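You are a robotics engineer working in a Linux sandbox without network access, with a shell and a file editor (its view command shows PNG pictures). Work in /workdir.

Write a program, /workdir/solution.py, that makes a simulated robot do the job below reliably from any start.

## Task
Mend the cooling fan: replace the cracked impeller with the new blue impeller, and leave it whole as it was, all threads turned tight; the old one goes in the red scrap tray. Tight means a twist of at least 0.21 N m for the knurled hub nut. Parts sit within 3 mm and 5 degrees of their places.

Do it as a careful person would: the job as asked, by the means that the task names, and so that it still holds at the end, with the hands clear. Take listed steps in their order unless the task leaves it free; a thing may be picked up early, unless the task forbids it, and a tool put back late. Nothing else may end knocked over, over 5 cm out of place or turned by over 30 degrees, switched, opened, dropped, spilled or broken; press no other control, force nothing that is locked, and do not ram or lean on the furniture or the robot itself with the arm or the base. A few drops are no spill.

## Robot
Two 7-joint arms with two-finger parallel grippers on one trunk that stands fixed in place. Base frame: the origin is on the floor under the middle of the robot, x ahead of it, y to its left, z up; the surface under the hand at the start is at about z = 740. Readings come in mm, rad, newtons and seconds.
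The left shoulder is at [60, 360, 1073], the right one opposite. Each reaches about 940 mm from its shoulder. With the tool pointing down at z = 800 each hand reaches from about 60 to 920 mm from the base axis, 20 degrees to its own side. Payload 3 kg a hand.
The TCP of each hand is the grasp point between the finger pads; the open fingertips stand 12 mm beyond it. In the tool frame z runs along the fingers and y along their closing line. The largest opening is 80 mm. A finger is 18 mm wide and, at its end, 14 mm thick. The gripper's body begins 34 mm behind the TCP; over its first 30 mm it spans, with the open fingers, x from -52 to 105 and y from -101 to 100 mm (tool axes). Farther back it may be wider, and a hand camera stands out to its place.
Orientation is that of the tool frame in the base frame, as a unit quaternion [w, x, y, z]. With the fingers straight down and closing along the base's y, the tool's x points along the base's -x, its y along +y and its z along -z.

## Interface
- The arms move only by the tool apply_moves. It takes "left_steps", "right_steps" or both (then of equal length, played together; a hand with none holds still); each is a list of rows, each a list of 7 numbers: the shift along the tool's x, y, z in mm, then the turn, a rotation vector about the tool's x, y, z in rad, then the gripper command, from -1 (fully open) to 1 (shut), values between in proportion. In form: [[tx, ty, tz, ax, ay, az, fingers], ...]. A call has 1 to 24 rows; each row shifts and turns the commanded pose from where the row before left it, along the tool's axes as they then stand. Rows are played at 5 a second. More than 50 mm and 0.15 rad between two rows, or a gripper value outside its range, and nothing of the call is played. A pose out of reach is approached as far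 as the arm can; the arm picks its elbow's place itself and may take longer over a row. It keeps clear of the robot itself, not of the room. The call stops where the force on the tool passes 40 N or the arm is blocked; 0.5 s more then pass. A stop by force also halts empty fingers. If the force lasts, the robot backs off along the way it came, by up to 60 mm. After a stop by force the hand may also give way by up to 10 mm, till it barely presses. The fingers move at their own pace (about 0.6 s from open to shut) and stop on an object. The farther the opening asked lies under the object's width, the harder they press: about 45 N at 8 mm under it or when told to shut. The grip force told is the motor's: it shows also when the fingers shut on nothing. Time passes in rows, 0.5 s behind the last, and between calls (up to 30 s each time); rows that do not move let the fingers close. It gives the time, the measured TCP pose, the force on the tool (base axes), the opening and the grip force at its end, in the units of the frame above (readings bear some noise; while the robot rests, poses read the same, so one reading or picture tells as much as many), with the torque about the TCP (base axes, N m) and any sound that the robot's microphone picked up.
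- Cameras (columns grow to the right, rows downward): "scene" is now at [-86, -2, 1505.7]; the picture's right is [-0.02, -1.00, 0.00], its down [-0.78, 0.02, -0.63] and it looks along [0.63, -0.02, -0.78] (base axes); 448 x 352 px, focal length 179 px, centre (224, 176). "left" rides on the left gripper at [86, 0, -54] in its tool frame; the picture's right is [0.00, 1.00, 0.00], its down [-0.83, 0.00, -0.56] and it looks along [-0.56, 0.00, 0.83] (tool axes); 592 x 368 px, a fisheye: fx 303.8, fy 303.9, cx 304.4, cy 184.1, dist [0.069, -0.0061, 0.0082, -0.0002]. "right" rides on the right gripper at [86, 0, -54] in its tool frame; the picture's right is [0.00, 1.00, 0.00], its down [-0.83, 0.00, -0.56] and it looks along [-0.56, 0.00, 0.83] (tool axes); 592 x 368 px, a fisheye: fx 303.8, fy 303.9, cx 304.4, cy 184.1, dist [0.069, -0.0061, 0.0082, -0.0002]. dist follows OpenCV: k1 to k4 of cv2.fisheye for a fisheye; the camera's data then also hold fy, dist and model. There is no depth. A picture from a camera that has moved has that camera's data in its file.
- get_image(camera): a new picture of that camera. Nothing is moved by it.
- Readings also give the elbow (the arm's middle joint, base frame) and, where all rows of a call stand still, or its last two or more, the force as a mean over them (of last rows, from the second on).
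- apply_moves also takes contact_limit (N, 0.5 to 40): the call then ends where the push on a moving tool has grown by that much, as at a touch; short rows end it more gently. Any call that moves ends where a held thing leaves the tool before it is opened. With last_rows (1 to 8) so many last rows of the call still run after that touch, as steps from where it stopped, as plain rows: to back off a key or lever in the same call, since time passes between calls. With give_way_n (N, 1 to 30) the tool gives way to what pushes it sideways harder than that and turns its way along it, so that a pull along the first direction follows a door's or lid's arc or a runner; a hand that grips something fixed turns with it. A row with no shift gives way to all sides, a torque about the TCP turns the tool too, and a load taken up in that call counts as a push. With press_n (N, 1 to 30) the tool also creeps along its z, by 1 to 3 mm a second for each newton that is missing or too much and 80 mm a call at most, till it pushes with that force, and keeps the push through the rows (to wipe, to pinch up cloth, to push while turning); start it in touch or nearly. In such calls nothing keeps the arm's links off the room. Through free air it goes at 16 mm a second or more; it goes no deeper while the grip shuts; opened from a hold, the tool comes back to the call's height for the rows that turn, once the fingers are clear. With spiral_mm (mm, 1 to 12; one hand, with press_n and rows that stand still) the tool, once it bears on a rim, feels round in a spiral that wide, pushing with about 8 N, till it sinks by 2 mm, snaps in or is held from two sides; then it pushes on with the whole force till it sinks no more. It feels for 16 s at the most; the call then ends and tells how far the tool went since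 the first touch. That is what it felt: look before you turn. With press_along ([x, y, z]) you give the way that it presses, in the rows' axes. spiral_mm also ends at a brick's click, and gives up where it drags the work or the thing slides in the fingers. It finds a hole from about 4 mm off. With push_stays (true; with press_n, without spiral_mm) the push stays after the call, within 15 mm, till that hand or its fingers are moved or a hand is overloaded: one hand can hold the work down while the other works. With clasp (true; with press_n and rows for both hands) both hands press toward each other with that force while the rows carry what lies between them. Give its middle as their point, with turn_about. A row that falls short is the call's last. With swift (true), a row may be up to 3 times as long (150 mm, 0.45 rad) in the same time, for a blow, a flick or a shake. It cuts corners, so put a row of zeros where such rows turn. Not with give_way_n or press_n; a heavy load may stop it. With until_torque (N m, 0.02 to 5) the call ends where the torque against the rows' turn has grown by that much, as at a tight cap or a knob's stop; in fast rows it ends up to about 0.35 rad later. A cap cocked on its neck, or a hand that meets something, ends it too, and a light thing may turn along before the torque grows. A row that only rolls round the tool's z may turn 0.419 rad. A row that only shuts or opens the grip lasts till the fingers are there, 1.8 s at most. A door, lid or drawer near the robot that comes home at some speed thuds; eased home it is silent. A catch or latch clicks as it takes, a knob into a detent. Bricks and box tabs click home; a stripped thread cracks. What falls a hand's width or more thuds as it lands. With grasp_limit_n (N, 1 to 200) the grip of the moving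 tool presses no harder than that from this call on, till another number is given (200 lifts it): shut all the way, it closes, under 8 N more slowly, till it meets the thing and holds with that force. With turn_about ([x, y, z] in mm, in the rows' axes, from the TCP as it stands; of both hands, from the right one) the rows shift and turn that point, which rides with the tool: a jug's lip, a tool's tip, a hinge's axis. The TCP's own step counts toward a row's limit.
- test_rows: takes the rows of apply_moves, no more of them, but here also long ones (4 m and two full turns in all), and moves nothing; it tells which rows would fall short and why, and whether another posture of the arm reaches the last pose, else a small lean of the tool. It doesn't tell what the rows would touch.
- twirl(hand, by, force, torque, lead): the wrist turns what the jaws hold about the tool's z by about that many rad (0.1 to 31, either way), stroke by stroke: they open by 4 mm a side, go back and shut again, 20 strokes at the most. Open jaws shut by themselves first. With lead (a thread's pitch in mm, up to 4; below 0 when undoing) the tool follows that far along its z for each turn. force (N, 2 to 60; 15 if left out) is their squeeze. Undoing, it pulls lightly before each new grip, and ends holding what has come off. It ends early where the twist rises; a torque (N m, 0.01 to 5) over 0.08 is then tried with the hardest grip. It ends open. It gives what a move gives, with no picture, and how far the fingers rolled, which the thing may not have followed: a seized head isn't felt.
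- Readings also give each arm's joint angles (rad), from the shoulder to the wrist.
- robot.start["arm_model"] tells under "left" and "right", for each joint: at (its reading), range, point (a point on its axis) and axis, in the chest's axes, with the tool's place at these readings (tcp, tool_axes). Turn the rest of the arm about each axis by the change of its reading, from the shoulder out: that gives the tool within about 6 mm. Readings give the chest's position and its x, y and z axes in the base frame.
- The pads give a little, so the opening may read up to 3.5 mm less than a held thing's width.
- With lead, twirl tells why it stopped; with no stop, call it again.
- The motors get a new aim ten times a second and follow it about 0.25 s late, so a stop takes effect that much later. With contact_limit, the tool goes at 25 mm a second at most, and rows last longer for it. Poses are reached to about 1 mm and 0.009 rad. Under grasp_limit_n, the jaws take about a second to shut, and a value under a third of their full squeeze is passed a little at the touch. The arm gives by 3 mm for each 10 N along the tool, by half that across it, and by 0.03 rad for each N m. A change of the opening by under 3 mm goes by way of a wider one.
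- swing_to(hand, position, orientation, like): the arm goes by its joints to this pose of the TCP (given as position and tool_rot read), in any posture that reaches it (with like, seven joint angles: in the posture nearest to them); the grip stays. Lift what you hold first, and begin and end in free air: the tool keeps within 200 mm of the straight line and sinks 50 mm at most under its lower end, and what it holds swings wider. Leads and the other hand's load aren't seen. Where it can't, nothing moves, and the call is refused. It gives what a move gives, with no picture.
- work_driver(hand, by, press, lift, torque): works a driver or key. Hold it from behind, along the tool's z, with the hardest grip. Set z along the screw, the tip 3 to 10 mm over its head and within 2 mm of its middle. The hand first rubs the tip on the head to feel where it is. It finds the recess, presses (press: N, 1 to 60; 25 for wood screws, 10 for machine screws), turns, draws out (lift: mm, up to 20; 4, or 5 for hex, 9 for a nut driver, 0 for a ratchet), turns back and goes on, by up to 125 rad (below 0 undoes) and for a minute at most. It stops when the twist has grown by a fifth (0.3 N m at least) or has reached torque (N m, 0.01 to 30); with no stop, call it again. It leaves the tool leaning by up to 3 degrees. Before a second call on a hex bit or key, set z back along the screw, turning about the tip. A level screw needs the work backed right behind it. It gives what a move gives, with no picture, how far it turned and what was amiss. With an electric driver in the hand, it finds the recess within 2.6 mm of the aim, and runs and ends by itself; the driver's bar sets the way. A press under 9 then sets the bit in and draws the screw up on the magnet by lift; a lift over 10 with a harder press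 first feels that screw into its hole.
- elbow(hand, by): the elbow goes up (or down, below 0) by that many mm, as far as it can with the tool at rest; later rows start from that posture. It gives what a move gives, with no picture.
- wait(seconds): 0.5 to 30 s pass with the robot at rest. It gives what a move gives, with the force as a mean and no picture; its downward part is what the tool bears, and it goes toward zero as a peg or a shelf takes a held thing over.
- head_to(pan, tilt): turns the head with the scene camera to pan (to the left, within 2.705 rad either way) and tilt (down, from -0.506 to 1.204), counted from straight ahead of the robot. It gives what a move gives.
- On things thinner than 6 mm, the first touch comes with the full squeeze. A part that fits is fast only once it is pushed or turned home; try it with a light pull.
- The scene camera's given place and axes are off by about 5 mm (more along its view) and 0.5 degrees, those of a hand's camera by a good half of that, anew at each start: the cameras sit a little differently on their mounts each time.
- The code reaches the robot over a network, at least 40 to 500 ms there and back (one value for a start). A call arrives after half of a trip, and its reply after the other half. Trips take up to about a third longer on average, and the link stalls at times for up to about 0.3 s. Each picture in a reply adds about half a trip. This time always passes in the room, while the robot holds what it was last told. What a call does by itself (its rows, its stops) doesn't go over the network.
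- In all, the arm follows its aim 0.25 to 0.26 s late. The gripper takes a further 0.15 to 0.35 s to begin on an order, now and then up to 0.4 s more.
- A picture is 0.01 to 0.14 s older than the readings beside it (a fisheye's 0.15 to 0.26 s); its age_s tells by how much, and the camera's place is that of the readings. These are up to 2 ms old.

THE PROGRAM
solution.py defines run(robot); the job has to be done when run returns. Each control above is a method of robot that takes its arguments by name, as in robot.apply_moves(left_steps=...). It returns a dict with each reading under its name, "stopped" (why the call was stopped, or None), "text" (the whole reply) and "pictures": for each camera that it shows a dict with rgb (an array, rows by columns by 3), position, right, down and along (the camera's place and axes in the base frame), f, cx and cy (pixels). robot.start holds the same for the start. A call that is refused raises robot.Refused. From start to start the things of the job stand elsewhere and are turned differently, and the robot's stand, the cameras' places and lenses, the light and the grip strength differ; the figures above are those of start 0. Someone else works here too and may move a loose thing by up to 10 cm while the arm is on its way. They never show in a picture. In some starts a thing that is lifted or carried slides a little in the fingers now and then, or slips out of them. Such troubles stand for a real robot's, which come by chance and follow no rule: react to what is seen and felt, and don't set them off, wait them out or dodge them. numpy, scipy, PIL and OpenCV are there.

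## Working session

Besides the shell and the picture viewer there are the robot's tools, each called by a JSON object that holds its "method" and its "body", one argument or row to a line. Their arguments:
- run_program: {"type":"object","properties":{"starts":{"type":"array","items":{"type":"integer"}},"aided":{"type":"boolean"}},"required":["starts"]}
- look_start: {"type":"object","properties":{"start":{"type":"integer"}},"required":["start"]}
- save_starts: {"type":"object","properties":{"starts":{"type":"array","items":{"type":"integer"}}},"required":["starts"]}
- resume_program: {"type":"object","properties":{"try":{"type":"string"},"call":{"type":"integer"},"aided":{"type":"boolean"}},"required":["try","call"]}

Start 0 reads:
time: 0.0
left_position: [543.1, 255.2, 1033.2]
left_tool_rot: [0.0, 0.0, 1.0, 0.0]
left_wrist_force: [-0.5, 0.2, -0.8]
left_ft_torque: [-0.04, 0.01, 0.01]
left_grip_width: 79.9
left_grip_force: 0.1
left_joint angles: [0.101, -0.115, 0.112, 2.306, 0.016, 0.949, 0.202]
left_elbow: [105.6, 344.6, 1397.5]
right_position: [624.3, -238.2, 1068.0]
right_tool_rot: [0.0, 0.0, 1.0, 0.0]
right_wrist_force: [-0.2, -0.1, -0.1]
right_ft_torque: [-0.01, -0.03, 0.01]
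right_grip_width: 80.0
right_grip_force: 0.1
right_joint angles: [0.131, 0.091, 0.084, 1.962, -0.009, 1.089, 0.218]
right_elbow: [167.8, -337.2, 1381.7]
chest position: [-0.0, -0.0, 1072.9]
chest axes: [[1.0, 0.0004, 0.0], [-0.0004, 1.0, 0.0], [0.0, 0.0, 1.0]]
head pan, tilt: [-0.024, 0.894]
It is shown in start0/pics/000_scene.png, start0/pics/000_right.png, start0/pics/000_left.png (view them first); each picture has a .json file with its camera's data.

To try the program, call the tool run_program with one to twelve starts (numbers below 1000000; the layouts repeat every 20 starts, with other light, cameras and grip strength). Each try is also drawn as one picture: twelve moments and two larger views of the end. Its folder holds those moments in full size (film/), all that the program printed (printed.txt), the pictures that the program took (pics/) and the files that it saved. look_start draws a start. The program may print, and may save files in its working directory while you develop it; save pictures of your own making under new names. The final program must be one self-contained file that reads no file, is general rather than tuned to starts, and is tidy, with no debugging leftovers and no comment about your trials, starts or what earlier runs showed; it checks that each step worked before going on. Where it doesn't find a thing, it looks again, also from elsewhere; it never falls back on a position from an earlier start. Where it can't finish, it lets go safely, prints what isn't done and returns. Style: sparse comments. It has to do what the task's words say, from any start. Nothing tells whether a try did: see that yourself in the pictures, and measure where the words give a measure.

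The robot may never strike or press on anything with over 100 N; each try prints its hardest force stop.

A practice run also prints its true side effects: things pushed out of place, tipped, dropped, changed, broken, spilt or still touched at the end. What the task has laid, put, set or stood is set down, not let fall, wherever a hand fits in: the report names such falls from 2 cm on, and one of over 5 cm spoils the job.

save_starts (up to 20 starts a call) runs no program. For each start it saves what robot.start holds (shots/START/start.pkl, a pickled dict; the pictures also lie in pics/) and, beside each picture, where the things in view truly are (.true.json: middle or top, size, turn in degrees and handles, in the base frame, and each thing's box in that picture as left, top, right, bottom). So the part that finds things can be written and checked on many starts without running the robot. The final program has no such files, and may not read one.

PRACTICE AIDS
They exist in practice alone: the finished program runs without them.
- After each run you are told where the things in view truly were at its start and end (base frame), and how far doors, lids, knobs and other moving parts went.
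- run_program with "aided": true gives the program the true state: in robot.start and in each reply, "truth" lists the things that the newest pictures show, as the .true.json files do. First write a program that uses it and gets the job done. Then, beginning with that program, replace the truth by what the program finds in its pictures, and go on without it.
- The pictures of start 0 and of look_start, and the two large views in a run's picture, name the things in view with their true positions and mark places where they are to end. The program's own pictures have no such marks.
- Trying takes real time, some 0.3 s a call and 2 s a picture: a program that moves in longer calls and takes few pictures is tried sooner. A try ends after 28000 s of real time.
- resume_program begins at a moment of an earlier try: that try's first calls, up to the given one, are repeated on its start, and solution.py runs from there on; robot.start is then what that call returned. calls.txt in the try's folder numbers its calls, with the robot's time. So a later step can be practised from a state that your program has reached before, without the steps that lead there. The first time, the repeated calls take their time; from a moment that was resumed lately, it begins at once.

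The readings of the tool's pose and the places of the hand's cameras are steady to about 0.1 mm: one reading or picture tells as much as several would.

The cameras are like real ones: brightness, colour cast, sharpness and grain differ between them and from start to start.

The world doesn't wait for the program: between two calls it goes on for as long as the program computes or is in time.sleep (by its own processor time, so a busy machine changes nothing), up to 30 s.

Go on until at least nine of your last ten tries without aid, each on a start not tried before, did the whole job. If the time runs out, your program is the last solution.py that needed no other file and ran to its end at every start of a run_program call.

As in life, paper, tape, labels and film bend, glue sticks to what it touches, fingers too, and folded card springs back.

```bash
cd /workdir; ls -laR . | head -50; cat start0/pics/*.json; nproc; python3 -c "import cv2, scipy, numpy; print(cv2.__version__, scipy.__version__, numpy.__version__)"
```

```text
.:
total 16
drwxr-xr-x  4 agent agent 4096 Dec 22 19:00 .
drwxr-xr-x 22 root  root  4096 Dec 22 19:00 ..
drwxr-xr-x  2 agent agent 4096 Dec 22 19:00 pics
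drwxr-xr-x  3 agent agent 4096 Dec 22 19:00 start0

./pics:
total 8
drwxr-xr-x 2 agent agent 4096 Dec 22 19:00 .
drwxr-xr-x 4 agent agent 4096 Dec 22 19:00 ..

./start0:
total 12
drwxr-xr-x 3 agent agent 4096 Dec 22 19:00 .
drwxr-xr-x 4 agent agent 4096 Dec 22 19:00 ..
drwxr-xr-x 2 agent agent 4096 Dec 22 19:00 pics

./start0/pics:
total 792
drwxr-xr-x 2 agent agent   4096 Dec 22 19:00 .
drwxr-xr-x 3 agent agent   4096 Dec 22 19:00 ..
-rw-r--r-- 1 agent agent    266 Jan  1  1970 000_left.json
-rw-r--r-- 1 agent agent 282365 Jan  1  1970 000_left.png
-rw-r--r-- 1 agent agent    269 Jan  1  1970 000_right.json
-rw-r--r-- 1 agent agent 286956 Jan  1  1970 000_right.png
-rw-r--r-- 1 agent agent    196 Jan  1  1970 000_scene.json
-rw-r--r-- 1 agent agent 215683 Jan  1  1970 000_scene.png
{"position": [455.9, 254.7, 1087.9], "right": [-0.002, 1.0, 0.0004], "down": [0.827, 0.0015, 0.5621], "along": [0.5621, 0.0014, -0.827], "f": 303.8, "cx": 304.4, "cy": 184.1, "fy": 303.9, "dist": [0.069, -0.0061, 0.0082, -0.0002], "model": "fisheye", "age_s": 0.226}{"position": [538.0, -239.5, 1122.1], "right": [-0.002, 1.0, 0.0002], "down": [0.8272, 0.0015, 0.5619], "along": [0.5619, 0.0013, -0.8272], "f": 303.8, "cx": 304.4, "cy": 184.1, "fy": 303.9, "dist": [0.069, -0.0061, 0.0082, -0.0002], "model": "fisheye", "age_s": 0.216}{"position": [-86.0, -2.0, 1505.7], "right": [-0.0242, -0.9997, 0.0], "down": [-0.7797, 0.0189, -0.6259], "along": [0.6257, -0.0151, -0.7799], "f": 178.7, "cx": 224.0, "cy": 176.0, "age_s": 0.124}2
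4.12.0 1.16.1 2.3.5
```

View /workdir/start0/pics/000_scene.png

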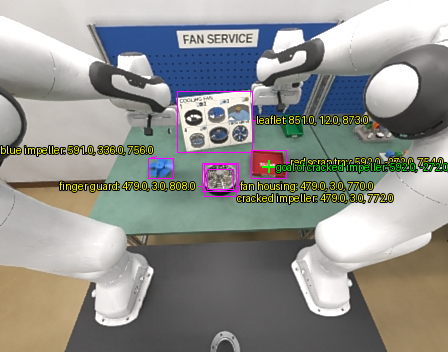

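View /workdir/start0/pics/000_right.png

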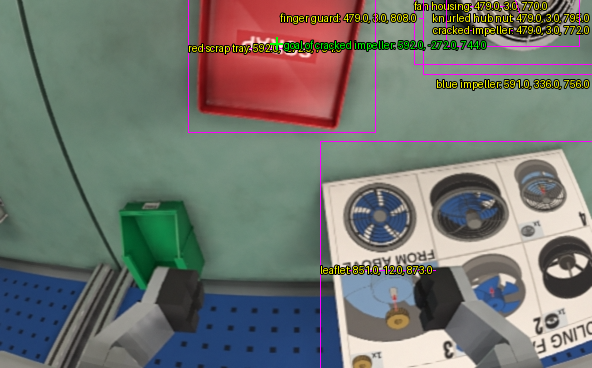

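View /workdir/start0/pics/000_left.png

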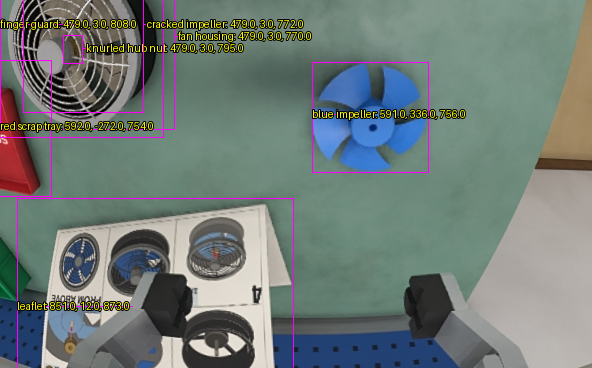

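{"method": "save_starts", "body": {
  "starts": [0,1,2,3,4,5,6,7,8,9,10,11,12,13,14,15,16,17,18,19]
}}

```text
shots/0: start.pkl, pics/000_scene.true.json, pics/000_right.true.json, pics/000_left.true.json
shots/1: start.pkl, pics/000_scene.true.json, pics/000_right.true.json, pics/000_left.true.json
shots/2: start.pkl, pics/000_scene.true.json, pics/000_right.true.json, pics/000_left.true.json
shots/3: start.pkl, pics/000_scene.true.json, pics/000_right.true.json, pics/000_left.true.json
shots/4: start.pkl, pics/000_scene.true.json, pics/000_right.true.json, pics/000_left.true.json
shots/5: start.pkl, pics/000_scene.true.json, pics/000_right.true.json, pics/000_left.true.json
shots/6: start.pkl, pics/000_scene.true.json, pics/000_right.true.json, pics/000_left.true.json
shots/7: start.pkl, pics/000_scene.true.json, pics/000_right.true.json, pics/000_left.true.json
shots/8: start.pkl, pics/000_scene.true.json, pics/000_right.true.json, pics/000_left.true.json
shots/9: start.pkl, pics/000_scene.true.json, pics/000_right.true.json, pics/000_left.true.json
shots/10: start.pkl, pics/000_scene.true.json, pics/000_right.true.json, pics/000_left.true.json
shots/11: start.pkl, pics/000_scene.true.json, pics/000_right.true.json, pics/000_left.true.json
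shots/12: start.pkl, pics/000_scene.true.json, pics/000_right.true.json, pics/000_left.true.json
shots/13: start.pkl, pics/000_scene.true.json, pics/000_right.true.json, pics/000_left.true.json
shots/14: start.pkl, pics/000_scene.true.json, pics/000_right.true.json, pics/000_left.true.json
shots/15: start.pkl, pics/000_scene.true.json, pics/000_right.true.json, pics/000_left.true.json
shots/16: start.pkl, pics/000_scene.true.json, pics/000_right.true.json, pics/000_left.true.json
shots/17: start.pkl, pics/000_scene.true.json, pics/000_right.true.json, pics/000_left.true.json
shots/18: start.pkl, pics/000_scene.true.json, pics/000_right.true.json, pics/000_left.true.json
shots/19: start.pkl, pics/000_scene.true.json, pics/000_right.true.json, pics/000_left.true.json
```

```bash
cd /workdir; cat shots/0/pics/000_scene.true.json; echo; cat shots/0/pics/000_left.true.json; echo; python3 -c "
import pickle
d=pickle.load(open('shots/0/start.pkl','rb'))
for k,v in d.items():
    if k=='pictures':
        for c,p in v.items():
            print(c,{a:(b if a!='rgb' else b.shape) for a,b in p.items()})
    else: print(k,repr(v))
"
```

```text
{"time_s": 0.0, "things": [{"name": "fan housing", "centre": [479.0, 3.0, 770.0], "size": [172.0, 172.0, 59.0], "yaw": -108.0, "tilt": 0, "foot_top_z": [740.0, 799.0], "box": [204, 164, 236, 196]}, {"name": "blue impeller", "centre": [591.0, 336.0, 756.0], "size": [137.0, 137.0, 32.0], "yaw": -85.0, "tilt": 0, "foot_top_z": [740.0, 772.0], "box": [148, 158, 173, 178]}, {"name": "knurled hub nut", "centre": [479.0, 3.0, 795.0], "size": [28.0, 28.0, 14.0], "yaw": -108.0, "tilt": 0, "foot_top_z": [788.0, 802.0]}, {"name": "finger guard", "centre": [479.0, 3.0, 808.0], "size": [181.0, 181.0, 37.0], "yaw": -108.0, "tilt": 0, "foot_top_z": [789.0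, 826.0], "box": [202, 163, 238, 191]}, {"name": "cracked impeller", "centre": [479.0, 3.0, 772.0], "size": [137.0, 137.0, 32.0], "yaw": -108.0, "tilt": 0, "foot_top_z": [756.0, 788.0], "box": [207, 169, 233, 189]}, {"name": "red scrap tray", "top": [592.0, -272.0, 744.0], "size": [174.0, 174.0], "yaw": -99.0}, {"name": "red scrap tray", "centre": [592.0, -272.0, 754.0], "size": [180.0, 180.0, 28.0], "yaw": -99.0, "tilt": 0, "foot_top_z": [740.0, 768.0], "box": [251, 150, 286, 178]}, {"name": "leaflet", "centre": [851.0, 12.0, 873.0], "size": [420.0, 193.0, 265.0], "yaw": -80.0, "tilt": 0, "foot_top_z": [740.0, 1005.0], "box": [177, 91, 252, 152]}]}
{"time_s": 0.0, "things": [{"name": "fan housing", "centre": [479.0, 3.0, 770.0], "size": [172.0, 172.0, 59.0], "yaw": -108.0, "tilt": 0, "foot_top_z": [740.0, 799.0], "box": [0, -53, 174, 129]}, {"name": "blue impeller", "centre": [591.0, 336.0, 756.0], "size": [137.0, 137.0, 32.0], "yaw": -85.0, "tilt": 0, "foot_top_z": [740.0, 772.0], "box": [312, 62, 428, 172]}, {"name": "knurled hub nut", "centre": [479.0, 3.0, 795.0], "size": [28.0, 28.0, 14.0], "yaw": -108.0, "tilt": 0, "foot_top_z": [788.0, 802.0], "box": [63, 35, 82, 63]}, {"name": "finger guard", "centre": [479.0, 3.0, 808.0], "size": [181.0, 181.0, 37.0], "yaw": -108.0, "tilt": 0, "foot_top_z": [789.0, 826.0], "box": [-9, -64, 163, 137]}, {"name": "cracked impeller", "centre": [479.0, 3.0, 772.0], "size": [137.0, 137.0, 32.0], "yaw": -108.0, "tilt": 0, "foot_top_z": [756.0, 788.0], "box": [23, -30, 143, 112]}, {"name": "red scrap tray", "top": [592.0, -272.0, 744.0], "size": [174.0, 174.0], "yaw": -99.0}, {"name": "red scrap tray", "centre": [592.0, -272.0, 754.0], "size": [180.0, 180.0, 28.0], "yaw": -99.0, "tilt": 0, "foot_top_z": [740.0, 768.0], "box": [-71, 60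, 51, 196]}, {"name": "leaflet", "centre": [851.0, 12.0, 873.0], "size": [420.0, 193.0, 265.0], "yaw": -80.0, "tilt": 0, "foot_top_z": [740.0, 1005.0], "box": [17, 198, 293, 413]}]}
stopped None
text 'time: 0.0\nleft_position: [543.1, 255.2, 1033.2]\nleft_tool_rot: [0.0, 0.0, 1.0, 0.0]\nleft_wrist_force: [-0.5, 0.2, -0.8]\nleft_ft_torque: [-0.04, 0.01, 0.01]\nleft_grip_width: 79.9\nleft_grip_force: 0.1\nleft_joint angles: [0.101, -0.115, 0.112, 2.306, 0.016, 0.949, 0.202]\nleft_elbow: [105.6, 344.6, 1397.5]\nright_position: [624.3, -238.2, 1068.0]\nright_tool_rot: [0.0, 0.0, 1.0, 0.0]\nright_wrist_force: [-0.2, -0.1, -0.1]\nright_ft_torque: [-0.01, -0.03, 0.01]\nright_grip_width: 80.0\nright_grip_force: 0.1\nright_joint angles: [0.131, 0.091, 0.084, 1.962, -0.009, 1.089, 0.218]\nright_elbow: [167.8, -337.2, 1381.7]\nchest position: [-0.0, -0.0, 1072.9]\nchest axes: [[1.0, 0.0004, 0.0], [-0.0004, 1.0, 0.0], [0.0, 0.0, 1.0]]\nhead pan, tilt: [-0.024, 0.894]'
time 0.0
left_position [543.1, 255.2, 1033.2]
left_tool_rot [0.0, 0.0, 1.0, 0.0]
left_wrist_force [-0.5, 0.2, -0.8]
left_ft_torque [-0.04, 0.01, 0.01]
left_grip_width 79.9
left_grip_force 0.1
left_joint angles [0.101, -0.115, 0.112, 2.306, 0.016, 0.949, 0.202]
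left_elbow [105.6, 344.6, 1397.5]
right_position [624.3, -238.2, 1068.0]
right_tool_rot [0.0, 0.0, 1.0, 0.0]
right_wrist_force [-0.2, -0.1, -0.1]
right_ft_torque [-0.01, -0.03, 0.01]
right_grip_width 80.0
right_grip_force 0.1
right_joint angles [0.131, 0.091, 0.084, 1.962, -0.009, 1.089, 0.218]
right_elbow [167.8, -337.2, 1381.7]
chest position [-0.0, -0.0, 1072.9]
chest axes [[1.0, 0.0004, 0.0], [-0.0004, 1.0, 0.0], [0.0, 0.0, 1.0]]
head pan, tilt [-0.024, 0.894]
scene {'position': array([ -86. ,   -2. , 1505.7]), 'right': array([-0.0242, -0.9997,  0.    ]), 'down': array([-0.7797,  0.0189, -0.6259]), 'along': array([ 0.6257, -0.0151, -0.7799]), 'f': 178.7, 'cx': 224.0, 'cy': 176.0, 'age_s': 0.124, 'rgb': (352, 448, 3)}
right {'position': array([ 538. , -239.5, 1122.1]), 'right': array([-2.e-03,  1.e+00,  2.e-04]), 'down': array([0.8272, 0.0015, 0.5619]), 'along': array([ 0.5619,  0.0013, -0.8272]), 'f': 303.8, 'cx': 304.4, 'cy': 184.1, 'fy': 303.9, 'dist': array([ 0.069 , -0.0061,  0.0082, -0.0002]), 'model': 'fisheye', 'age_s': 0.216, 'rgb': (368, 592, 3)}
left {'position': array([ 455.9,  254.7, 1087.9]), 'right': array([-2.e-03,  1.e+00,  4.e-04]), 'down': array([0.827 , 0.0015, 0.5621]), 'along': array([ 0.5621,  0.0014, -0.827 ]), 'f': 303.8, 'cx': 304.4, 'cy': 184.1, 'fy': 303.9, 'dist': array([ 0.069 , -0.0061,  0.0082, -0.0002]), 'model': 'fisheye', 'age_s': 0.226, 'rgb': (368, 592, 3)}
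arm_model {'left': {'at': [0.10071, -0.11467, 0.11118, 2.30541, 0.01571, 0.95016, 0.20246], 'range': [[-2.86234, 2.86234], [-1.72788, 1.72788], [-2.86234, 2.86234], [0.10472, 3.03687], [-2.86234, 2.86234], [-0.57596, 3.12414], [-3.64774, 2.07694]], 'point': [[60.0, 360.0, 0.0], [60.0, 360.0, 0.0], [24.0, 363.6, 313.9], [104.1, 346.3, 323.3], [456.9, 272.8, 167.1], [456.9, 272.8, 167.1], [543.1, 255.1, 60.1]], 'axis': [[0.0, 0.0, -1.0], [0.1005, 0.9949, 0.0], [0.1139, -0.0115, -0.9934], [0.2095, 0.9777, 0.0127], [-0.797, 0.1633, 0.5815], [0.2007, 0.9797, 0.0], [0.0, 0.0, 1.0]], 'slides': [False, False, False, False, False, False, False], 'tcp': [543.1, 255.1, -39.9], 'tool_axes': [[-1.0, -0.0004, 0.0], [-0.0004, 1.0, 0.0], [0.0, 0.0, -1.0]]}, 'right': {'at': [0.13142, 0.09146, 0.08325, 1.9621, -0.00855, 1.08839, 0.21782], 'range': [[-2.86234, 2.86234], [-1.72788, 1.72788], [-2.86234, 2.86234], [0.10472, 3.03687], [-2.86234, 2.86234], [-0.57596, 3.12414], [-3.64774, 2.07694]], 'point': [[60.0, -360.0, 0.0], [60.0, -360.0, 0.0], [88.6, -356.2, 314.7], [168.9, -338.7, 307.2], [538.5, -257.4, 202.1], [538.5, -257.4, 202.1], [624.4, -238.3, 95.1]], 'axis': [[0.0, 0.0, 1.0], [-0.131, 0.9914, 0.0], [0.0906, 0.012, 0.9958], [-0.2127, 0.9771, 0.0076], [0.8648, 0.1919, -0.4639], [-0.2166, 0.9763, 0.0], [-0.0001, 0.0, -1.0]], 'slides': [False, False, False, False, False, False, False], 'tcp': [624.4, -238.3, -4.9], 'tool_axes': [[-1.0, -0.0005, 0.0001], [-0.0005, 1.0, 0.0], [-0.0001, 0.0, -1.0]]}}
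```

```bash
cd /workdir; python3 -c "
import json,pickle
for s in range(20):
    d=json.load(open(f'shots/{s}/pics/000_scene.true.json'))
    st=pickle.load(open(f'shots/{s}/start.pkl','rb'))
    print(s, st['left_position'], st['right_position'], st.get('chest position'))
    th = d if isinstance(d,list) else d.get('things',d)
    for t in th:
        print('    ',{k:v for k,v in t.items() if k not in ('box',)} if isinstance(t,dict) else (t, th[t]))
" | cut -c1-220 | head -170
```

```text
0 [543.1, 255.2, 1033.2] [624.3, -238.2, 1068.0] [-0.0, -0.0, 1072.9]
     {'name': 'fan housing', 'centre': [479.0, 3.0, 770.0], 'size': [172.0, 172.0, 59.0], 'yaw': -108.0, 'tilt': 0, 'foot_top_z': [740.0, 799.0]}
     {'name': 'blue impeller', 'centre': [591.0, 336.0, 756.0], 'size': [137.0, 137.0, 32.0], 'yaw': -85.0, 'tilt': 0, 'foot_top_z': [740.0, 772.0]}
     {'name': 'knurled hub nut', 'centre': [479.0, 3.0, 795.0], 'size': [28.0, 28.0, 14.0], 'yaw': -108.0, 'tilt': 0, 'foot_top_z': [788.0, 802.0]}
     {'name': 'finger guard', 'centre': [479.0, 3.0, 808.0], 'size': [181.0, 181.0, 37.0], 'yaw': -108.0, 'tilt': 0, 'foot_top_z': [789.0, 826.0]}
     {'name': 'cracked impeller', 'centre': [479.0, 3.0, 772.0], 'size': [137.0, 137.0, 32.0], 'yaw': -108.0, 'tilt': 0, 'foot_top_z': [756.0, 788.0]}
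     {'name': 'red scrap tray', 'top': [592.0, -272.0, 744.0], 'size': [174.0, 174.0], 'yaw': -99.0}
     {'name': 'red scrap tray', 'centre': [592.0, -272.0, 754.0], 'size': [180.0, 180.0, 28.0], 'yaw': -99.0, 'tilt': 0, 'foot_top_z': [740.0, 768.0]}
     {'name': 'leaflet', 'centre': [851.0, 12.0, 873.0], 'size': [420.0, 193.0, 265.0], 'yaw': -80.0, 'tilt': 0, 'foot_top_z': [740.0, 1005.0]}
1 [608.4, 293.1, 1071.8] [587.1, -196.1, 990.7] [-0.0, 0.1, 1073.1]
     {'name': 'fan housing', 'centre': [540.0, 53.0, 770.0], 'size': [172.0, 172.0, 59.0], 'yaw': -112.0, 'tilt': 0, 'foot_top_z': [740.0, 799.0]}
     {'name': 'blue impeller', 'centre': [723.0, 278.0, 756.0], 'size': [137.0, 137.0, 32.0], 'yaw': 86.0, 'tilt': 0, 'foot_top_z': [740.0, 772.0]}
     {'name': 'knurled hub nut', 'centre': [540.0, 53.0, 795.0], 'size': [28.0, 28.0, 14.0], 'yaw': -112.0, 'tilt': 0, 'foot_top_z': [788.0, 802.0]}
     {'name': 'finger guard', 'centre': [540.0, 53.0, 808.0], 'size': [181.0, 181.0, 37.0], 'yaw': -112.0, 'tilt': 0, 'foot_top_z': [789.0, 826.0]}
     {'name': 'cracked impeller', 'centre': [540.0, 52.0, 772.0], 'size': [137.0, 137.0, 32.0], 'yaw': -112.0, 'tilt': 0, 'foot_top_z': [756.0, 788.0]}
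     {'name': 'red scrap tray', 'top': [670.0, -254.0, 744.0], 'size': [174.0, 174.0], 'yaw': -91.0}
     {'name': 'red scrap tray', 'centre': [670.0, -254.0, 754.0], 'size': [180.0, 180.0, 28.0], 'yaw': -91.0, 'tilt': 0, 'foot_top_z': [740.0, 768.0]}
     {'name': 'leaflet', 'centre': [887.0, -74.0, 873.0], 'size': [420.0, 193.0, 265.0], 'yaw': -90.0, 'tilt': 0, 'foot_top_z': [740.0, 1005.0]}
2 [582.6, 361.0, 993.0] [406.8, -55.7, 1085.6] [-0.0, -0.0, 1072.9]
     {'name': 'fan housing', 'centre': [640.0, 127.0, 770.0], 'size': [172.0, 172.0, 59.0], 'yaw': -87.0, 'tilt': 0, 'foot_top_z': [740.0, 799.0]}
     {'name': 'blue impeller', 'centre': [597.0, 376.0, 756.0], 'size': [137.0, 137.0, 32.0], 'yaw': -12.0, 'tilt': 0, 'foot_top_z': [740.0, 772.0]}
     {'name': 'knurled hub nut', 'centre': [640.0, 127.0, 795.0], 'size': [28.0, 28.0, 14.0], 'yaw': -87.0, 'tilt': 0, 'foot_top_z': [788.0, 802.0]}
     {'name': 'finger guard', 'centre': [640.0, 127.0, 808.0], 'size': [181.0, 181.0, 37.0], 'yaw': -87.0, 'tilt': 0, 'foot_top_z': [789.0, 826.0]}
     {'name': 'cracked impeller', 'centre': [640.0, 127.0, 772.0], 'size': [137.0, 137.0, 32.0], 'yaw': -87.0, 'tilt': 0, 'foot_top_z': [756.0, 788.0]}
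     {'name': 'red scrap tray', 'top': [644.0, -137.0, 744.0], 'size': [174.0, 174.0], 'yaw': -115.0}
     {'name': 'red scrap tray', 'centre': [644.0, -137.0, 754.0], 'size': [180.0, 180.0, 28.0], 'yaw': -115.0, 'tilt': 0, 'foot_top_z': [740.0, 768.0]}
     {'name': 'leaflet', 'centre': [923.0, 128.0, 873.0], 'size': [420.0, 193.0, 265.0], 'yaw': -90.0, 'tilt': 0, 'foot_top_z': [740.0, 1005.0]}
3 [653.6, 156.8, 1037.5] [465.2, -257.3, 1041.3] [-0.0, -0.1, 1073.0]
     {'name': 'fan housing', 'centre': [615.0, -60.0, 770.0], 'size': [172.0, 172.0, 59.0], 'yaw': -78.0, 'tilt': 0, 'foot_top_z': [740.0, 799.0]}
     {'name': 'blue impeller', 'centre': [659.0, 188.0, 756.0], 'size': [137.0, 137.0, 32.0], 'yaw': 98.0, 'tilt': 0, 'foot_top_z': [740.0, 772.0]}
     {'name': 'knurled hub nut', 'centre': [615.0, -60.0, 795.0], 'size': [28.0, 28.0, 14.0], 'yaw': -78.0, 'tilt': 0, 'foot_top_z': [788.0, 802.0]}
     {'name': 'finger guard', 'centre': [615.0, -60.0, 808.0], 'size': [181.0, 181.0, 37.0], 'yaw': -78.0, 'tilt': 0, 'foot_top_z': [789.0, 826.0]}
     {'name': 'cracked impeller', 'centre': [615.0, -60.0, 772.0], 'size': [137.0, 137.0, 32.0], 'yaw': -78.0, 'tilt': 0, 'foot_top_z': [756.0, 788.0]}
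     {'name': 'red scrap tray', 'top': [609.0, -312.0, 744.0], 'size': [174.0, 174.0], 'yaw': -103.0}
     {'name': 'red scrap tray', 'centre': [609.0, -312.0, 754.0], 'size': [180.0, 180.0, 28.0], 'yaw': -103.0, 'tilt': 0, 'foot_top_z': [740.0, 768.0]}
     {'name': 'leaflet', 'centre': [909.0, 58.0, 873.0], 'size': [420.0, 193.0, 265.0], 'yaw': -91.0, 'tilt': 0, 'foot_top_z': [740.0, 1005.0]}
4 [589.2, 132.8, 1039.7] [555.2, -350.4, 1062.2] [-0.1, 0.1, 1072.9]
     {'name': 'fan housing', 'centre': [685.0, -63.0, 770.0], 'size': [172.0, 172.0, 59.0], 'yaw': -88.0, 'tilt': 0, 'foot_top_z': [740.0, 799.0]}
     {'name': 'blue impeller', 'centre': [558.0, 190.0, 756.0], 'size': [137.0, 137.0, 32.0], 'yaw': 23.0, 'tilt': 0, 'foot_top_z': [740.0, 772.0]}
     {'name': 'knurled hub nut', 'centre': [685.0, -63.0, 795.0], 'size': [28.0, 28.0, 14.0], 'yaw': -88.0, 'tilt': 0, 'foot_top_z': [788.0, 802.0]}
     {'name': 'finger guard', 'centre': [685.0, -63.0, 808.0], 'size': [181.0, 181.0, 37.0], 'yaw': -88.0, 'tilt': 0, 'foot_top_z': [789.0, 826.0]}
     {'name': 'cracked impeller', 'centre': [685.0, -63.0, 772.0], 'size': [137.0, 137.0, 32.0], 'yaw': -88.0, 'tilt': 0, 'foot_top_z': [756.0, 788.0]}
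     {'name': 'red scrap tray', 'top': [611.0, -308.0, 744.0], 'size': [174.0, 174.0], 'yaw': -89.0}
     {'name': 'red scrap tray', 'centre': [611.0, -308.0, 754.0], 'size': [180.0, 180.0, 28.0], 'yaw': -89.0, 'tilt': 0, 'foot_top_z': [740.0, 768.0]}
     {'name': 'leaflet', 'centre': [961.0, 44.0, 873.0], 'size': [420.0, 193.0, 265.0], 'yaw': -87.0, 'tilt': 0, 'foot_top_z': [740.0, 1005.0]}
5 [546.7, 297.6, 1092.6] [657.9, -199.1, 1057.8] [0.2, -0.1, 1073.1]
     {'name': 'fan housing', 'centre': [660.0, 49.0, 770.0], 'size': [172.0, 172.0, 59.0], 'yaw': -103.0, 'tilt': 0, 'foot_top_z': [740.0, 799.0]}
     {'name': 'blue impeller', 'centre': [691.0, 275.0, 756.0], 'size': [137.0, 137.0, 32.0], 'yaw': -95.0, 'tilt': 0, 'foot_top_z': [740.0, 772.0]}
     {'name': 'knurled hub nut', 'centre': [660.0, 49.0, 795.0], 'size': [28.0, 28.0, 14.0], 'yaw': -103.0, 'tilt': 0, 'foot_top_z': [788.0, 802.0]}
     {'name': 'finger guard', 'centre': [660.0, 49.0, 808.0], 'size': [181.0, 181.0, 37.0], 'yaw': -103.0, 'tilt': 0, 'foot_top_z': [789.0, 826.0]}
     {'name': 'cracked impeller', 'centre': [660.0, 49.0, 772.0], 'size': [137.0, 137.0, 32.0], 'yaw': -103.0, 'tilt': 0, 'foot_top_z': [756.0, 788.0]}
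     {'name': 'red scrap tray', 'top': [631.0, -271.0, 744.0], 'size': [174.0, 174.0], 'yaw': -111.0}
     {'name': 'red scrap tray', 'centre': [631.0, -271.0, 754.0], 'size': [180.0, 180.0, 28.0], 'yaw': -111.0, 'tilt': 0, 'foot_top_z': [740.0, 768.0]}
     {'name': 'leaflet', 'centre': [908.0, -5.0, 873.0], 'size': [420.0, 193.0, 265.0], 'yaw': -92.0, 'tilt': 0, 'foot_top_z': [740.0, 1005.0]}
6 [520.8, 322.1, 1020.5] [537.8, -200.3, 1082.8] [0.0, 0.1, 1072.9]
     {'name': 'fan housing', 'centre': [613.0, 59.0, 770.0], 'size': [172.0, 172.0, 59.0], 'yaw': -89.0, 'tilt': 0, 'foot_top_z': [740.0, 799.0]}
     {'name': 'blue impeller', 'centre': [677.0, 285.0, 756.0], 'size': [137.0, 137.0, 32.0], 'yaw': 143.0, 'tilt': 0, 'foot_top_z': [740.0, 772.0]}
     {'name': 'knurled hub nut', 'centre': [613.0, 59.0, 795.0], 'size': [28.0, 28.0, 14.0], 'yaw': -89.0, 'tilt': 0, 'foot_top_z': [788.0, 802.0]}
     {'name': 'finger guard', 'centre': [613.0, 59.0, 808.0], 'size': [181.0, 181.0, 37.0], 'yaw': -89.0, 'tilt': 0, 'foot_top_z': [789.0, 826.0]}
     {'name': 'cracked impeller', 'centre': [613.0, 59.0, 772.0], 'size': [137.0, 137.0, 32.0], 'yaw': -89.0, 'tilt': 0, 'foot_top_z': [756.0, 788.0]}
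     {'name': 'red scrap tray', 'top': [618.0, -231.0, 744.0], 'size': [174.0, 174.0], 'yaw': -68.0}
     {'name': 'red scrap tray', 'centre': [618.0, -231.0, 754.0], 'size': [180.0, 180.0, 28.0], 'yaw': -68.0, 'tilt': 0, 'foot_top_z': [740.0, 768.0]}
7 [514.2, 211.7, 1064.7] [595.8, -282.0, 1082.1] [0.1, -0.1, 1072.8]
     {'name': 'fan housing', 'centre': [617.0, -36.0, 770.0], 'size': [172.0, 172.0, 59.0], 'yaw': -91.0, 'tilt': 0, 'foot_top_z': [740.0, 799.0]}
     {'name': 'blue impeller', 'centre': [479.0, 182.0, 756.0], 'size': [137.0, 137.0, 32.0], 'yaw': -78.0, 'tilt': 0, 'foot_top_z': [740.0, 772.0]}
     {'name': 'knurled hub nut', 'centre': [617.0, -36.0, 795.0], 'size': [28.0, 28.0, 14.0], 'yaw': -91.0, 'tilt': 0, 'foot_top_z': [788.0, 802.0]}
     {'name': 'finger guard', 'centre': [617.0, -36.0, 808.0], 'size': [181.0, 181.0, 37.0], 'yaw': -91.0, 'tilt': 0, 'foot_top_z': [789.0, 826.0]}
     {'name': 'cracked impeller', 'centre': [617.0, -36.0, 772.0], 'size': [137.0, 137.0, 32.0], 'yaw': -91.0, 'tilt': 0, 'foot_top_z': [756.0, 788.0]}
     {'name': 'red scrap tray', 'top': [504.0, -273.0, 744.0], 'size': [174.0, 174.0], 'yaw': -99.0}
     {'name': 'red scrap tray', 'centre': [504.0, -273.0, 754.0], 'size': [180.0, 180.0, 28.0], 'yaw': -99.0, 'tilt': 0, 'foot_top_z': [740.0, 768.0]}
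     {'name': 'leaflet', 'centre': [873.0, -66.0, 873.0], 'size': [420.0, 193.0, 265.0], 'yaw': -84.0, 'tilt': 0, 'foot_top_z': [740.0, 1005.0]}
8 [474.5, 204.9, 1001.0] [537.7, -207.7, 1025.9] [-0.1, -0.1, 1073.0]
     {'name': 'fan housing', 'centre': [499.0, 31.0, 770.0], 'size': [172.0, 172.0, 59.0], 'yaw': -56.0, 'tilt': 0, 'foot_top_z': [740.0, 799.0]}
     {'name': 'blue impeller', 'centre': [561.0, 265.0, 756.0], 'size': [137.0, 137.0, 32.0], 'yaw': 178.0, 'tilt': 0, 'foot_top_z': [740.0, 772.0]}
     {'name': 'knurled hub nut', 'centre': [499.0, 31.0, 795.0], 'size': [28.0, 28.0, 14.0], 'yaw': -56.0, 'tilt': 0, 'foot_top_z': [788.0, 802.0]}
     {'name': 'finger guard', 'centre': [499.0, 31.0, 808.0], 'size': [181.0, 181.0, 37.0], 'yaw': -56.0, 'tilt': 0, 'foot_top_z': [789.0, 826.0]}
     {'name': 'cracked impeller', 'centre': [499.0, 31.0, 772.0], 'size': [137.0, 137.0, 32.0], 'yaw': -56.0, 'tilt': 0, 'foot_top_z': [756.0, 788.0]}
     {'name': 'red scrap tray', 'top': [556.0, -217.0, 744.0], 'size': [174.0, 174.0], 'yaw': -102.0}
     {'name': 'red scrap tray', 'centre': [556.0, -217.0, 754.0], 'size': [180.0, 180.0, 28.0], 'yaw': -102.0, 'tilt': 0, 'foot_top_z': [740.0, 768.0]}
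     {'name': 'leaflet', 'centre': [824.0, 77.0, 873.0], 'size': [420.0, 193.0, 265.0], 'yaw': -88.0, 'tilt': 0, 'foot_top_z': [740.0, 1005.0]}
9 [505.1, 273.7, 1012.8] [575.5, -171.9, 1017.1] [-0.1, 0.1, 1073.2]
     {'name': 'fan housing', 'centre': [654.0, 33.0, 770.0], 'size': [172.0, 172.0, 59.0], 'yaw': -109.0, 'tilt': 0, 'foot_top_z': [740.0, 799.0]}
     {'name': 'blue impeller', 'centre': [582.0, 276.0, 756.0], 'size': [137.0, 137.0, 32.0], 'yaw': -39.0, 'tilt': 0, 'foot_top_z': [740.0, 772.0]}
     {'name': 'knurled hub nut', 'centre': [654.0, 33.0, 795.0], 'size': [28.0, 28.0, 14.0], 'yaw': -109.0, 'tilt': 0, 'foot_top_z': [788.0, 802.0]}
     {'name': 'finger guard', 'centre': [654.0, 33.0, 808.0], 'size': [181.0, 181.0, 37.0], 'yaw': -109.0, 'tilt': 0, 'foot_top_z': [789.0, 826.0]}
     {'name': 'cracked impeller', 'centre': [654.0, 33.0, 772.0], 'size': [137.0, 137.0, 32.0], 'yaw': -109.0, 'tilt': 0, 'foot_top_z': [756.0, 788.0]}
     {'name': 'red scrap tray', 'top': [547.0, -220.0, 744.0], 'size': [174.0, 174.0], 'yaw': -115.0}
     {'name': 'red scrap tray', 'centre': [547.0, -220.0, 754.0], 'size': [180.0, 180.0, 28.0], 'yaw': -115.0, 'tilt': 0, 'foot_top_z': [740.0, 768.0]}
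10 [479.3, 285.0, 1078.6] [576.6, -229.7, 1027.8] [0.2, 0.1, 1072.9]
     {'name': 'fan housing', 'centre': [628.0, 72.0, 770.0], 'size': [172.0, 172.0, 59.0], 'yaw': -119.0, 'tilt': 0, 'foot_top_z': [740.0, 799.0]}
     {'name': 'blue impeller', 'centre': [566.0, 321.0, 756.0], 'size': [137.0, 137.0, 32.0], 'yaw': 129.0, 'tilt': 0, 'foot_top_z': [740.0, 772.0]}
     {'name': 'knurled hub nut', 'centre': [628.0, 72.0, 795.0], 'size': [28.0, 28.0, 14.0], 'yaw': -119.0, 'tilt': 0, 'foot_top_z': [788.0, 802.0]}
     {'name': 'finger guard', 'centre': [628.0, 72.0, 808.0], 'size': [181.0, 181.0, 37.0], 'yaw': -119.0, 'tilt': 0, 'foot_top_z': [789.0, 826.0]}
     {'name': 'cracked impeller', 'centre': [628.0, 72.0, 772.0], 'size': [137.0, 137.0, 32.0], 'yaw': -119.0, 'tilt': 0, 'foot_top_z': [756.0, 788.0]}
     {'name': 'red scrap tray', 'top': [553.0, -215.0, 744.0], 'size': [174.0, 174.0], 'yaw': -52.0}
     {'name': 'red scrap tray', 'centre': [553.0, -215.0, 754.0], 'size': [180.0, 180.0, 28.0], 'yaw': -52.0, 'tilt': 0, 'foot_top_z': [740.0, 768.0]}
11 [480.2, 69.0, 997.0] [449.7, -360.6, 1068.4] [-0.2, -0.1, 1073.0]
     {'name': 'fan housing', 'centre': [572.0, -119.0, 770.0], 'size': [172.0, 172.0, 59.0], 'yaw': -114.0, 'tilt': 0, 'foot_top_z': [740.0, 799.0]}
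     {'name': 'blue impeller', 'centre': [585.0, 125.0, 756.0], 'size': [137.0, 137.0, 32.0], 'yaw': -147.0, 'tilt': 0, 'foot_top_z': [740.0, 772.0]}
     {'name': 'knurled hub nut', 'centre': [572.0, -119.0, 795.0], 'size': [28.0, 28.0, 14.0], 'yaw': -114.0, 'tilt': 0, 'foot_top_z': [788.0, 802.0]}
     {'name': 'finger guard', 'centre': [572.0, -119.0, 808.0], 'size': [181.0, 181.0, 37.0], 'yaw': -114.0, 'tilt': 0, 'foot_top_z': [789.0, 826.0]}
     {'name': 'cracked impeller', 'centre': [572.0, -119.0, 772.0], 'size': [137.0, 137.0, 32.0], 'yaw': -114.0, 'tilt': 0, 'foot_top_z': [756.0, 788.0]}
     {'name': 'red scrap tray', 'top': [567.0, -378.0, 744.0], 'size': [174.0, 174.0], 'yaw': -99.0}
     {'name': 'red scrap tray', 'centre': [567.0, -378.0, 754.0], 'size': [180.0, 180.0, 28.0], 'yaw': -99.0, 'tilt': 0, 'foot_top_z': [740.0, 768.0]}
12 [566.4, 305.3, 1047.2] [614.7, -296.0, 1087.3] [-0.0, -0.0, 1073.0]
     {'name': 'fan housing', 'centre': [653.0, 37.0, 770.0], 'size': [172.0, 172.0, 59.0], 'yaw': -70.0, 'tilt': 0, 'foot_top_z': [740.0, 799.0]}
     {'name': 'blue impeller', 'centre': [636.0, 260.0, 756.0], 'size': [137.0, 137.0, 32.0], 'yaw': 175.0, 'tilt': 0, 'foot_top_z': [740.0, 772.0]}
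     {'name': 'knurled hub nut', 'centre': [653.0, 37.0, 795.0], 'size': [28.0, 28.0, 14.0], 'yaw': -70.0, 'tilt': 0, 'foot_top_z': [788.0, 802.0]}
     {'name': 'finger guard', 'centre': [653.0, 37.0, 808.0], 'size': [181.0, 181.0, 37.0], 'yaw': -70.0, 'tilt': 0, 'foot_top_z': [789.0, 826.0]}
     {'name': 'cracked impeller', 'centre': [653.0, 37.0, 772.0], 'size': [137.0, 137.0, 32.0], 'yaw': -70.0, 'tilt': 0, 'foot_top_z': [756.0, 788.0]}
     {'name': 'red scrap tray', 'top': [636.0, -240.0, 744.0], 'size': [174.0, 174.0], 'yaw': -96.0}
     {'name': 'red scrap tray', 'centre': [636.0, -240.0, 754.0], 'size': [180.0, 180.0, 28.0], 'yaw': -96.0, 'tilt': 0, 'foot_top_z': [740.0, 768.0]}
     {'name': 'leaflet', 'centre': [894.0, -55.0, 873.0], 'size': [420.0, 193.0, 265.0], 'yaw': -86.0, 'tilt': 0, 'foot_top_z': [740.0, 1005.0]}
13 [653.6, 206.0, 1031.9] [608.3, -331.3, 1055.6] [-0.0, -0.1, 1073.1]
     {'name': 'fan housing', 'centre': [612.0, -16.0, 770.0], 'size': [172.0, 172.0, 59.0], 'yaw': -73.0, 'tilt': 0, 'foot_top_z': [740.0, 799.0]}
     {'name': 'blue impeller', 'centre': [400.0, 93.0, 756.0], 'size': [137.0, 137.0, 32.0], 'yaw': -13.0, 'tilt': 0, 'foot_top_z': [740.0, 772.0]}
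     {'name': 'knurled hub nut', 'centre': [612.0, -16.0, 795.0], 'size': [28.0, 28.0, 14.0], 'yaw': -73.0, 'tilt': 0, 'foot_top_z': [788.0, 802.0]}
     {'name': 'finger guard', 'centre': [612.0, -16.0, 808.0], 'size': [181.0, 181.0, 37.0], 'yaw': -73.0, 'tilt': 0, 'foot_top_z': [789.0, 826.0]}
     {'name': 'cracked impeller', 'centre': [612.0, -16.0, 772.0], 'size': [137.0, 137.0, 32.0], 'yaw': -73.0, 'tilt': 0, 'foot_top_z': [756.0, 788.0]}
     {'name': 'red scrap tray', 'top': [605.0, -283.0, 744.0], 'size': [174.0, 174.0], 'yaw': -65.0}
     {'name': 'red scrap tray', 'centre': [605.0, -283.0, 754.0], 'size': [180.0, 180.0, 28.0], 'yaw': -65.0, 'tilt': 0, 'foot_top_z': [740.0, 768.0]}
     {'name': 'leaflet', 'centre': [864.0, 5.0, 873.0], 'size': [420.0, 193.0, 265.0], 'yaw': -93.0, 'tilt': 0, 'foot_top_z': [740.0, 1005.0]}
14 [505.1, 126.3, 1019.3] [453.6, -342.6, 1034.3] [-0.1, 0.1, 1073.0]
     {'name': 'fan housing', 'centre': [747.0, -117.0, 770.0], 'size': [172.0, 172.0, 59.0], 'yaw': -74.0, 'tilt': 0, 'foot_top_z': [740.0, 799.0]}
     {'name': 'blue impeller', 'centre': [763.0, 113.0, 756.0], 'size': [137.0, 137.0, 32.0], 'yaw': -180.0, 'tilt': 0, 'foot_top_z': [740.0, 772.0]}
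     {'name': 'knurled hub nut', 'centre': [747.0, -117.0, 795.0], 'size': [28.0, 28.0, 14.0], 'yaw': -74.0, 'tilt': 0, 'foot_top_z': [788.0, 802.0]}
     {'name': 'finger guard', 'centre': [747.0, -117.0, 808.0], 'size': [181.0, 181.0, 37.0], 'yaw': -74.0, 'tilt': 0, 'foot_top_z': [789.0, 826.0]}
     {'name': 'cracked impeller', 'centre': [748.0, -117.0, 772.0], 'size': [137.0, 137.0, 32.0], 'yaw': -74.0, 'tilt': 0, 'foot_top_z': [756.0, 788.0]}
     {'name': 'red scrap tray', 'top': [610.0, -348.0, 744.0], 'size': [174.0, 174.0], 'yaw': -86.0}
     {'name': 'red scrap tray', 'centre': [610.0, -348.0, 754.0], 'size': [180.0, 180.0, 28.0], 'yaw': -86.0, 'tilt': 0, 'foot_top_z': [740.0, 768.0]}
15 [541.2, 314.0, 1069.8] [522.3, -138.9, 991.3] [-0.1, 0.0, 1072.9]
     {'name': 'fan housing', 'centre': [560.0, 54.0, 770.0], 'size': [172.0, 172.0, 59.0], 'yaw': -81.0, 'tilt': 0, 'foot_top_z': [740.0, 799.0]}
     {'name': 'blue impeller', 'centre': [632.0, 276.0, 756.0], 'size': [137.0, 137.0, 32.0], 'yaw': -96.0, 'tilt': 0, 'foot_top_z': [740.0, 772.0]}
     {'name': 'knurled hub nut', 'centre': [560.0, 54.0, 795.0], 'size': [28.0, 28.0, 14.0], 'yaw': -81.0, 'tilt': 0, 'foot_top_z': [788.0, 802.0]}
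     {'name': 'finger guard', 'centre': [560.0, 54.0, 808.0], 'size': [181.0, 181.0, 37.0], 'yaw': -81.0, 'tilt': 0, 'foot_top_z': [789.0, 826.0]}
     {'name': 'cracked impeller', 'centre': [560.0, 53.0, 772.0], 'size': [137.0, 137.0, 32.0], 'yaw': -81.0, 'tilt': 0, 'foot_top_z': [756.0, 788.0]}
     {'name': 'red scrap tray', 'top': [679.0, -244.0, 744.0], 'size': [174.0, 174.0], 'yaw': -95.0}
     {'name': 'red scrap tray', 'centre': [679.0, -244.0, 754.0], 'size': [180.0, 180.0, 28.0], 'yaw': -95.0, 'tilt': 0, 'foot_top_z': [740.0, 768.0]}
16 [634.6, 264.7, 1068.7] [572.3, -168.8, 1078.6] [-0.1, -0.2, 1073.1]
     {'name': 'fan housing', 'centre': [599.0, 13.0, 770.0], 'size': [172.0, 172.0, 59.0], 'yaw': -46.0, 'tilt': 0, 'foot_top_z': [740.0, 799.0]}
     {'name': 'blue impeller', 'centre': [612.0, 286.0, 756.0], 'size': [137.0, 137.0, 32.0], 'yaw': 90.0, 'tilt': 0, 'foot_top_z': [740.0, 772.0]}
     {'name': 'knurled hub nut', 'centre': [599.0, 13.0, 795.0], 'size': [28.0, 28.0, 14.0], 'yaw': -46.0, 'tilt': 0, 'foot_top_z': [788.0, 802.0]}
     {'name': 'finger guard', 'centre': [599.0, 13.0, 808.0], 'size': [181.0, 181.0, 37.0], 'yaw': -46.0, 'tilt': 0, 'foot_top_z': [789.0, 826.0]}
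     {'name': 'cracked impeller', 'centre': [599.0, 12.0, 772.0], 'size': [137.0, 137.0, 32.0], 'yaw': -46.0, 'tilt': 0, 'foot_top_z': [756.0, 788.0]}
     {'name': 'red scrap tray', 'top': [621.0, -250.0, 744.0], 'size': [174.0, 174.0], 'yaw': -56.0}
     {'name': 'red scrap tray', 'centre': [621.0, -250.0, 754.0], 'size': [180.0, 180.0, 28.0], 'yaw': -56.0, 'tilt': 0, 'foot_top_z': [740.0, 768.0]}
     {'name': 'leaflet', 'centre': [907.0, 35.0, 873.0], 'size': [420.0, 193.0, 265.0], 'yaw': -90.0, 'tilt': 0, 'foot_top_z': [740.0, 1005.0]}
17 [629.4, 160.9, 1086.1] [595.5, -329.3, 1039.8] [0.0, 0.0, 1073.2]
     {'name': 'fan housing', 'centre': [568.0, -49.0, 770.0], 'size': [172.0, 172.0, 59.0], 'yaw': -69.0, 'tilt': 0, 'foot_top_z': [740.0, 799.0]}
     {'name': 'blue impeller', 'centre': [632.0, 222.0, 756.0], 'size': [137.0, 137.0, 32.0], 'yaw': 30.0, 'tilt': 0, 'foot_top_z': [740.0, 772.0]}
     {'name': 'knurled hub nut', 'centre': [568.0, -49.0, 795.0], 'size': [28.0, 28.0, 14.0], 'yaw': -69.0, 'tilt': 0, 'foot_top_z': [788.0, 802.0]}
     {'name': 'finger guard', 'centre': [568.0, -49.0, 808.0], 'size': [181.0, 181.0, 37.0], 'yaw': -69.0, 'tilt': 0, 'foot_top_z': [789.0, 826.0]}
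     {'name': 'cracked impeller', 'centre': [568.0, -49.0, 772.0], 'size': [137.0, 137.0, 32.0], 'yaw': -69.0, 'tilt': 0, 'foot_top_z': [756.0, 788.0]}
     {'name': 'red scrap tray', 'top': [610.0, -277.0, 744.0], 'size': [174.0, 174.0], 'yaw': -91.0}
     {'name': 'red scrap tray', 'centre': [610.0, -277.0, 754.0], 'size': [180.0, 180.0, 28.0], 'yaw': -91.0, 'tilt': 0, 'foot_top_z': [740.0, 768.0]}
     {'name': 'leaflet', 'centre': [900.0, -116.0, 873.0], 'size': [420.0, 193.0, 265.0], 'yaw': -98.0, 'tilt': 0, 'foot_top_z': [740.0, 1005.0]}
18 [637.1, 118.0, 1053.9] [432.3, -330.7, 997.8] [-0.0, -0.1, 1073.2]
     {'name': 'fan housing', 'centre': [622.0, -94.0, 770.0], 'size': [172.0, 172.0, 59.0], 'yaw': -73.0, 'tilt': 0, 'foot_top_z': [740.0, 799.0]}
     {'name': 'blue impeller', 'centre': [563.0, 145.0, 756.0], 'size': [137.0, 137.0, 32.0], 'yaw': 75.0, 'tilt': 0, 'foot_top_z': [740.0, 772.0]}
     {'name': 'knurled hub nut', 'centre': [622.0, -94.0, 795.0], 'size': [28.0, 28.0, 14.0], 'yaw': -73.0, 'tilt': 0, 'foot_top_z': [788.0, 802.0]}
     {'name': 'finger guard', 'centre': [622.0, -94.0, 808.0], 'size': [181.0, 181.0, 37.0], 'yaw': -73.0, 'tilt': 0, 'foot_top_z': [789.0, 826.0]}
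     {'name': 'cracked impeller', 'centre': [622.0, -94.0, 772.0], 'size': [137.0, 137.0, 32.0], 'yaw': -73.0, 'tilt': 0, 'foot_top_z': [756.0, 788.0]}
     {'name': 'red scrap tray', 'top': [625.0, -392.0, 744.0], 'size': [174.0, 174.0], 'yaw': -62.0}
     {'name': 'red scrap tray', 'centre': [625.0, -392.0, 754.0], 'size': [180.0, 180.0, 28.0], 'yaw': -62.0, 'tilt': 0, 'foot_top_z': [740.0, 768.0]}
     {'name': 'leaflet', 'centre': [926.0, -46.0, 873.0], 'size': [420.0, 193.0, 265.0], 'yaw': -91.0, 'tilt': 0, 'foot_top_z': [740.0, 1005.0]}
19 [559.4, 312.2, 1054.4] [544.1, -187.1, 1070.6] [0.1, -0.2, 1073.0]
     {'name': 'fan housing', 'centre': [758.0, 94.0, 770.0], 'size': [172.0, 172.0, 59.0], 'yaw': -72.0, 'tilt': 0, 'foot_top_z': [740.0, 799.0]}
     {'name': 'blue impeller', 'centre': [685.0, 325.0, 756.0], 'size': [137.0, 137.0, 32.0], 'yaw': 145.0, 'tilt': 0, 'foot_top_z': [740.0, 772.0]}
     {'name': 'knurled hub nut', 'centre': [758.0, 94.0, 795.0], 'size': [28.0, 28.0, 14.0], 'yaw': -72.0, 'tilt': 0, 'foot_top_z': [788.0, 802.0]}
     {'name': 'finger guard', 'centre': [758.0, 94.0, 808.0], 'size': [181.0, 181.0, 37.0], 'yaw': -72.0, 'tilt': 0, 'foot_top_z': [789.0, 826.0]}
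```

```bash
cd /workdir; mkdir -p v; cat > mont.py <<'E'
import sys, cv2, numpy as np
def mont(files, out, cols=2, scale=1.0, labels=None):
    ims=[cv2.imread(f) if isinstance(f,str) else f for f in files]
    ims=[cv2.resize(i,None,fx=scale,fy=scale,interpolation=cv2.INTER_CUBIC if scale>1 else cv2.INTER_AREA) for i in ims]
    h=max(i.shape[0] for i in ims); w=max(i.shape[1] for i in ims)
    rows=(len(ims)+cols-1)//cols
    M=np.zeros((rows*h,cols*w,3),np.uint8)
    for k,i in enumerate(ims):
        r,c=divmod(k,cols); M[r*h:r*h+i.shape[0],c*w:c*w+i.shape[1]]=i
        if labels: cv2.putText(M,str(labels[k]),(c*w+3,r*h+14),0,0.5,(0,255,255),1)
    cv2.imwrite(out,M)
if __name__=='__main__':
    mont(sys.argv[4:],sys.argv[1],int(sys.argv[2]),float(sys.argv[3]),[f.split('/')[-1] for f in sys.argv[4:]])
E
python3 -c "
from mont import mont
mont([f'shots/{s}/pics/000_scene.png' for s in range(20)],'v/scenes.png',4,1.0,list(range(20)))
"
```

```text
(no output)
```

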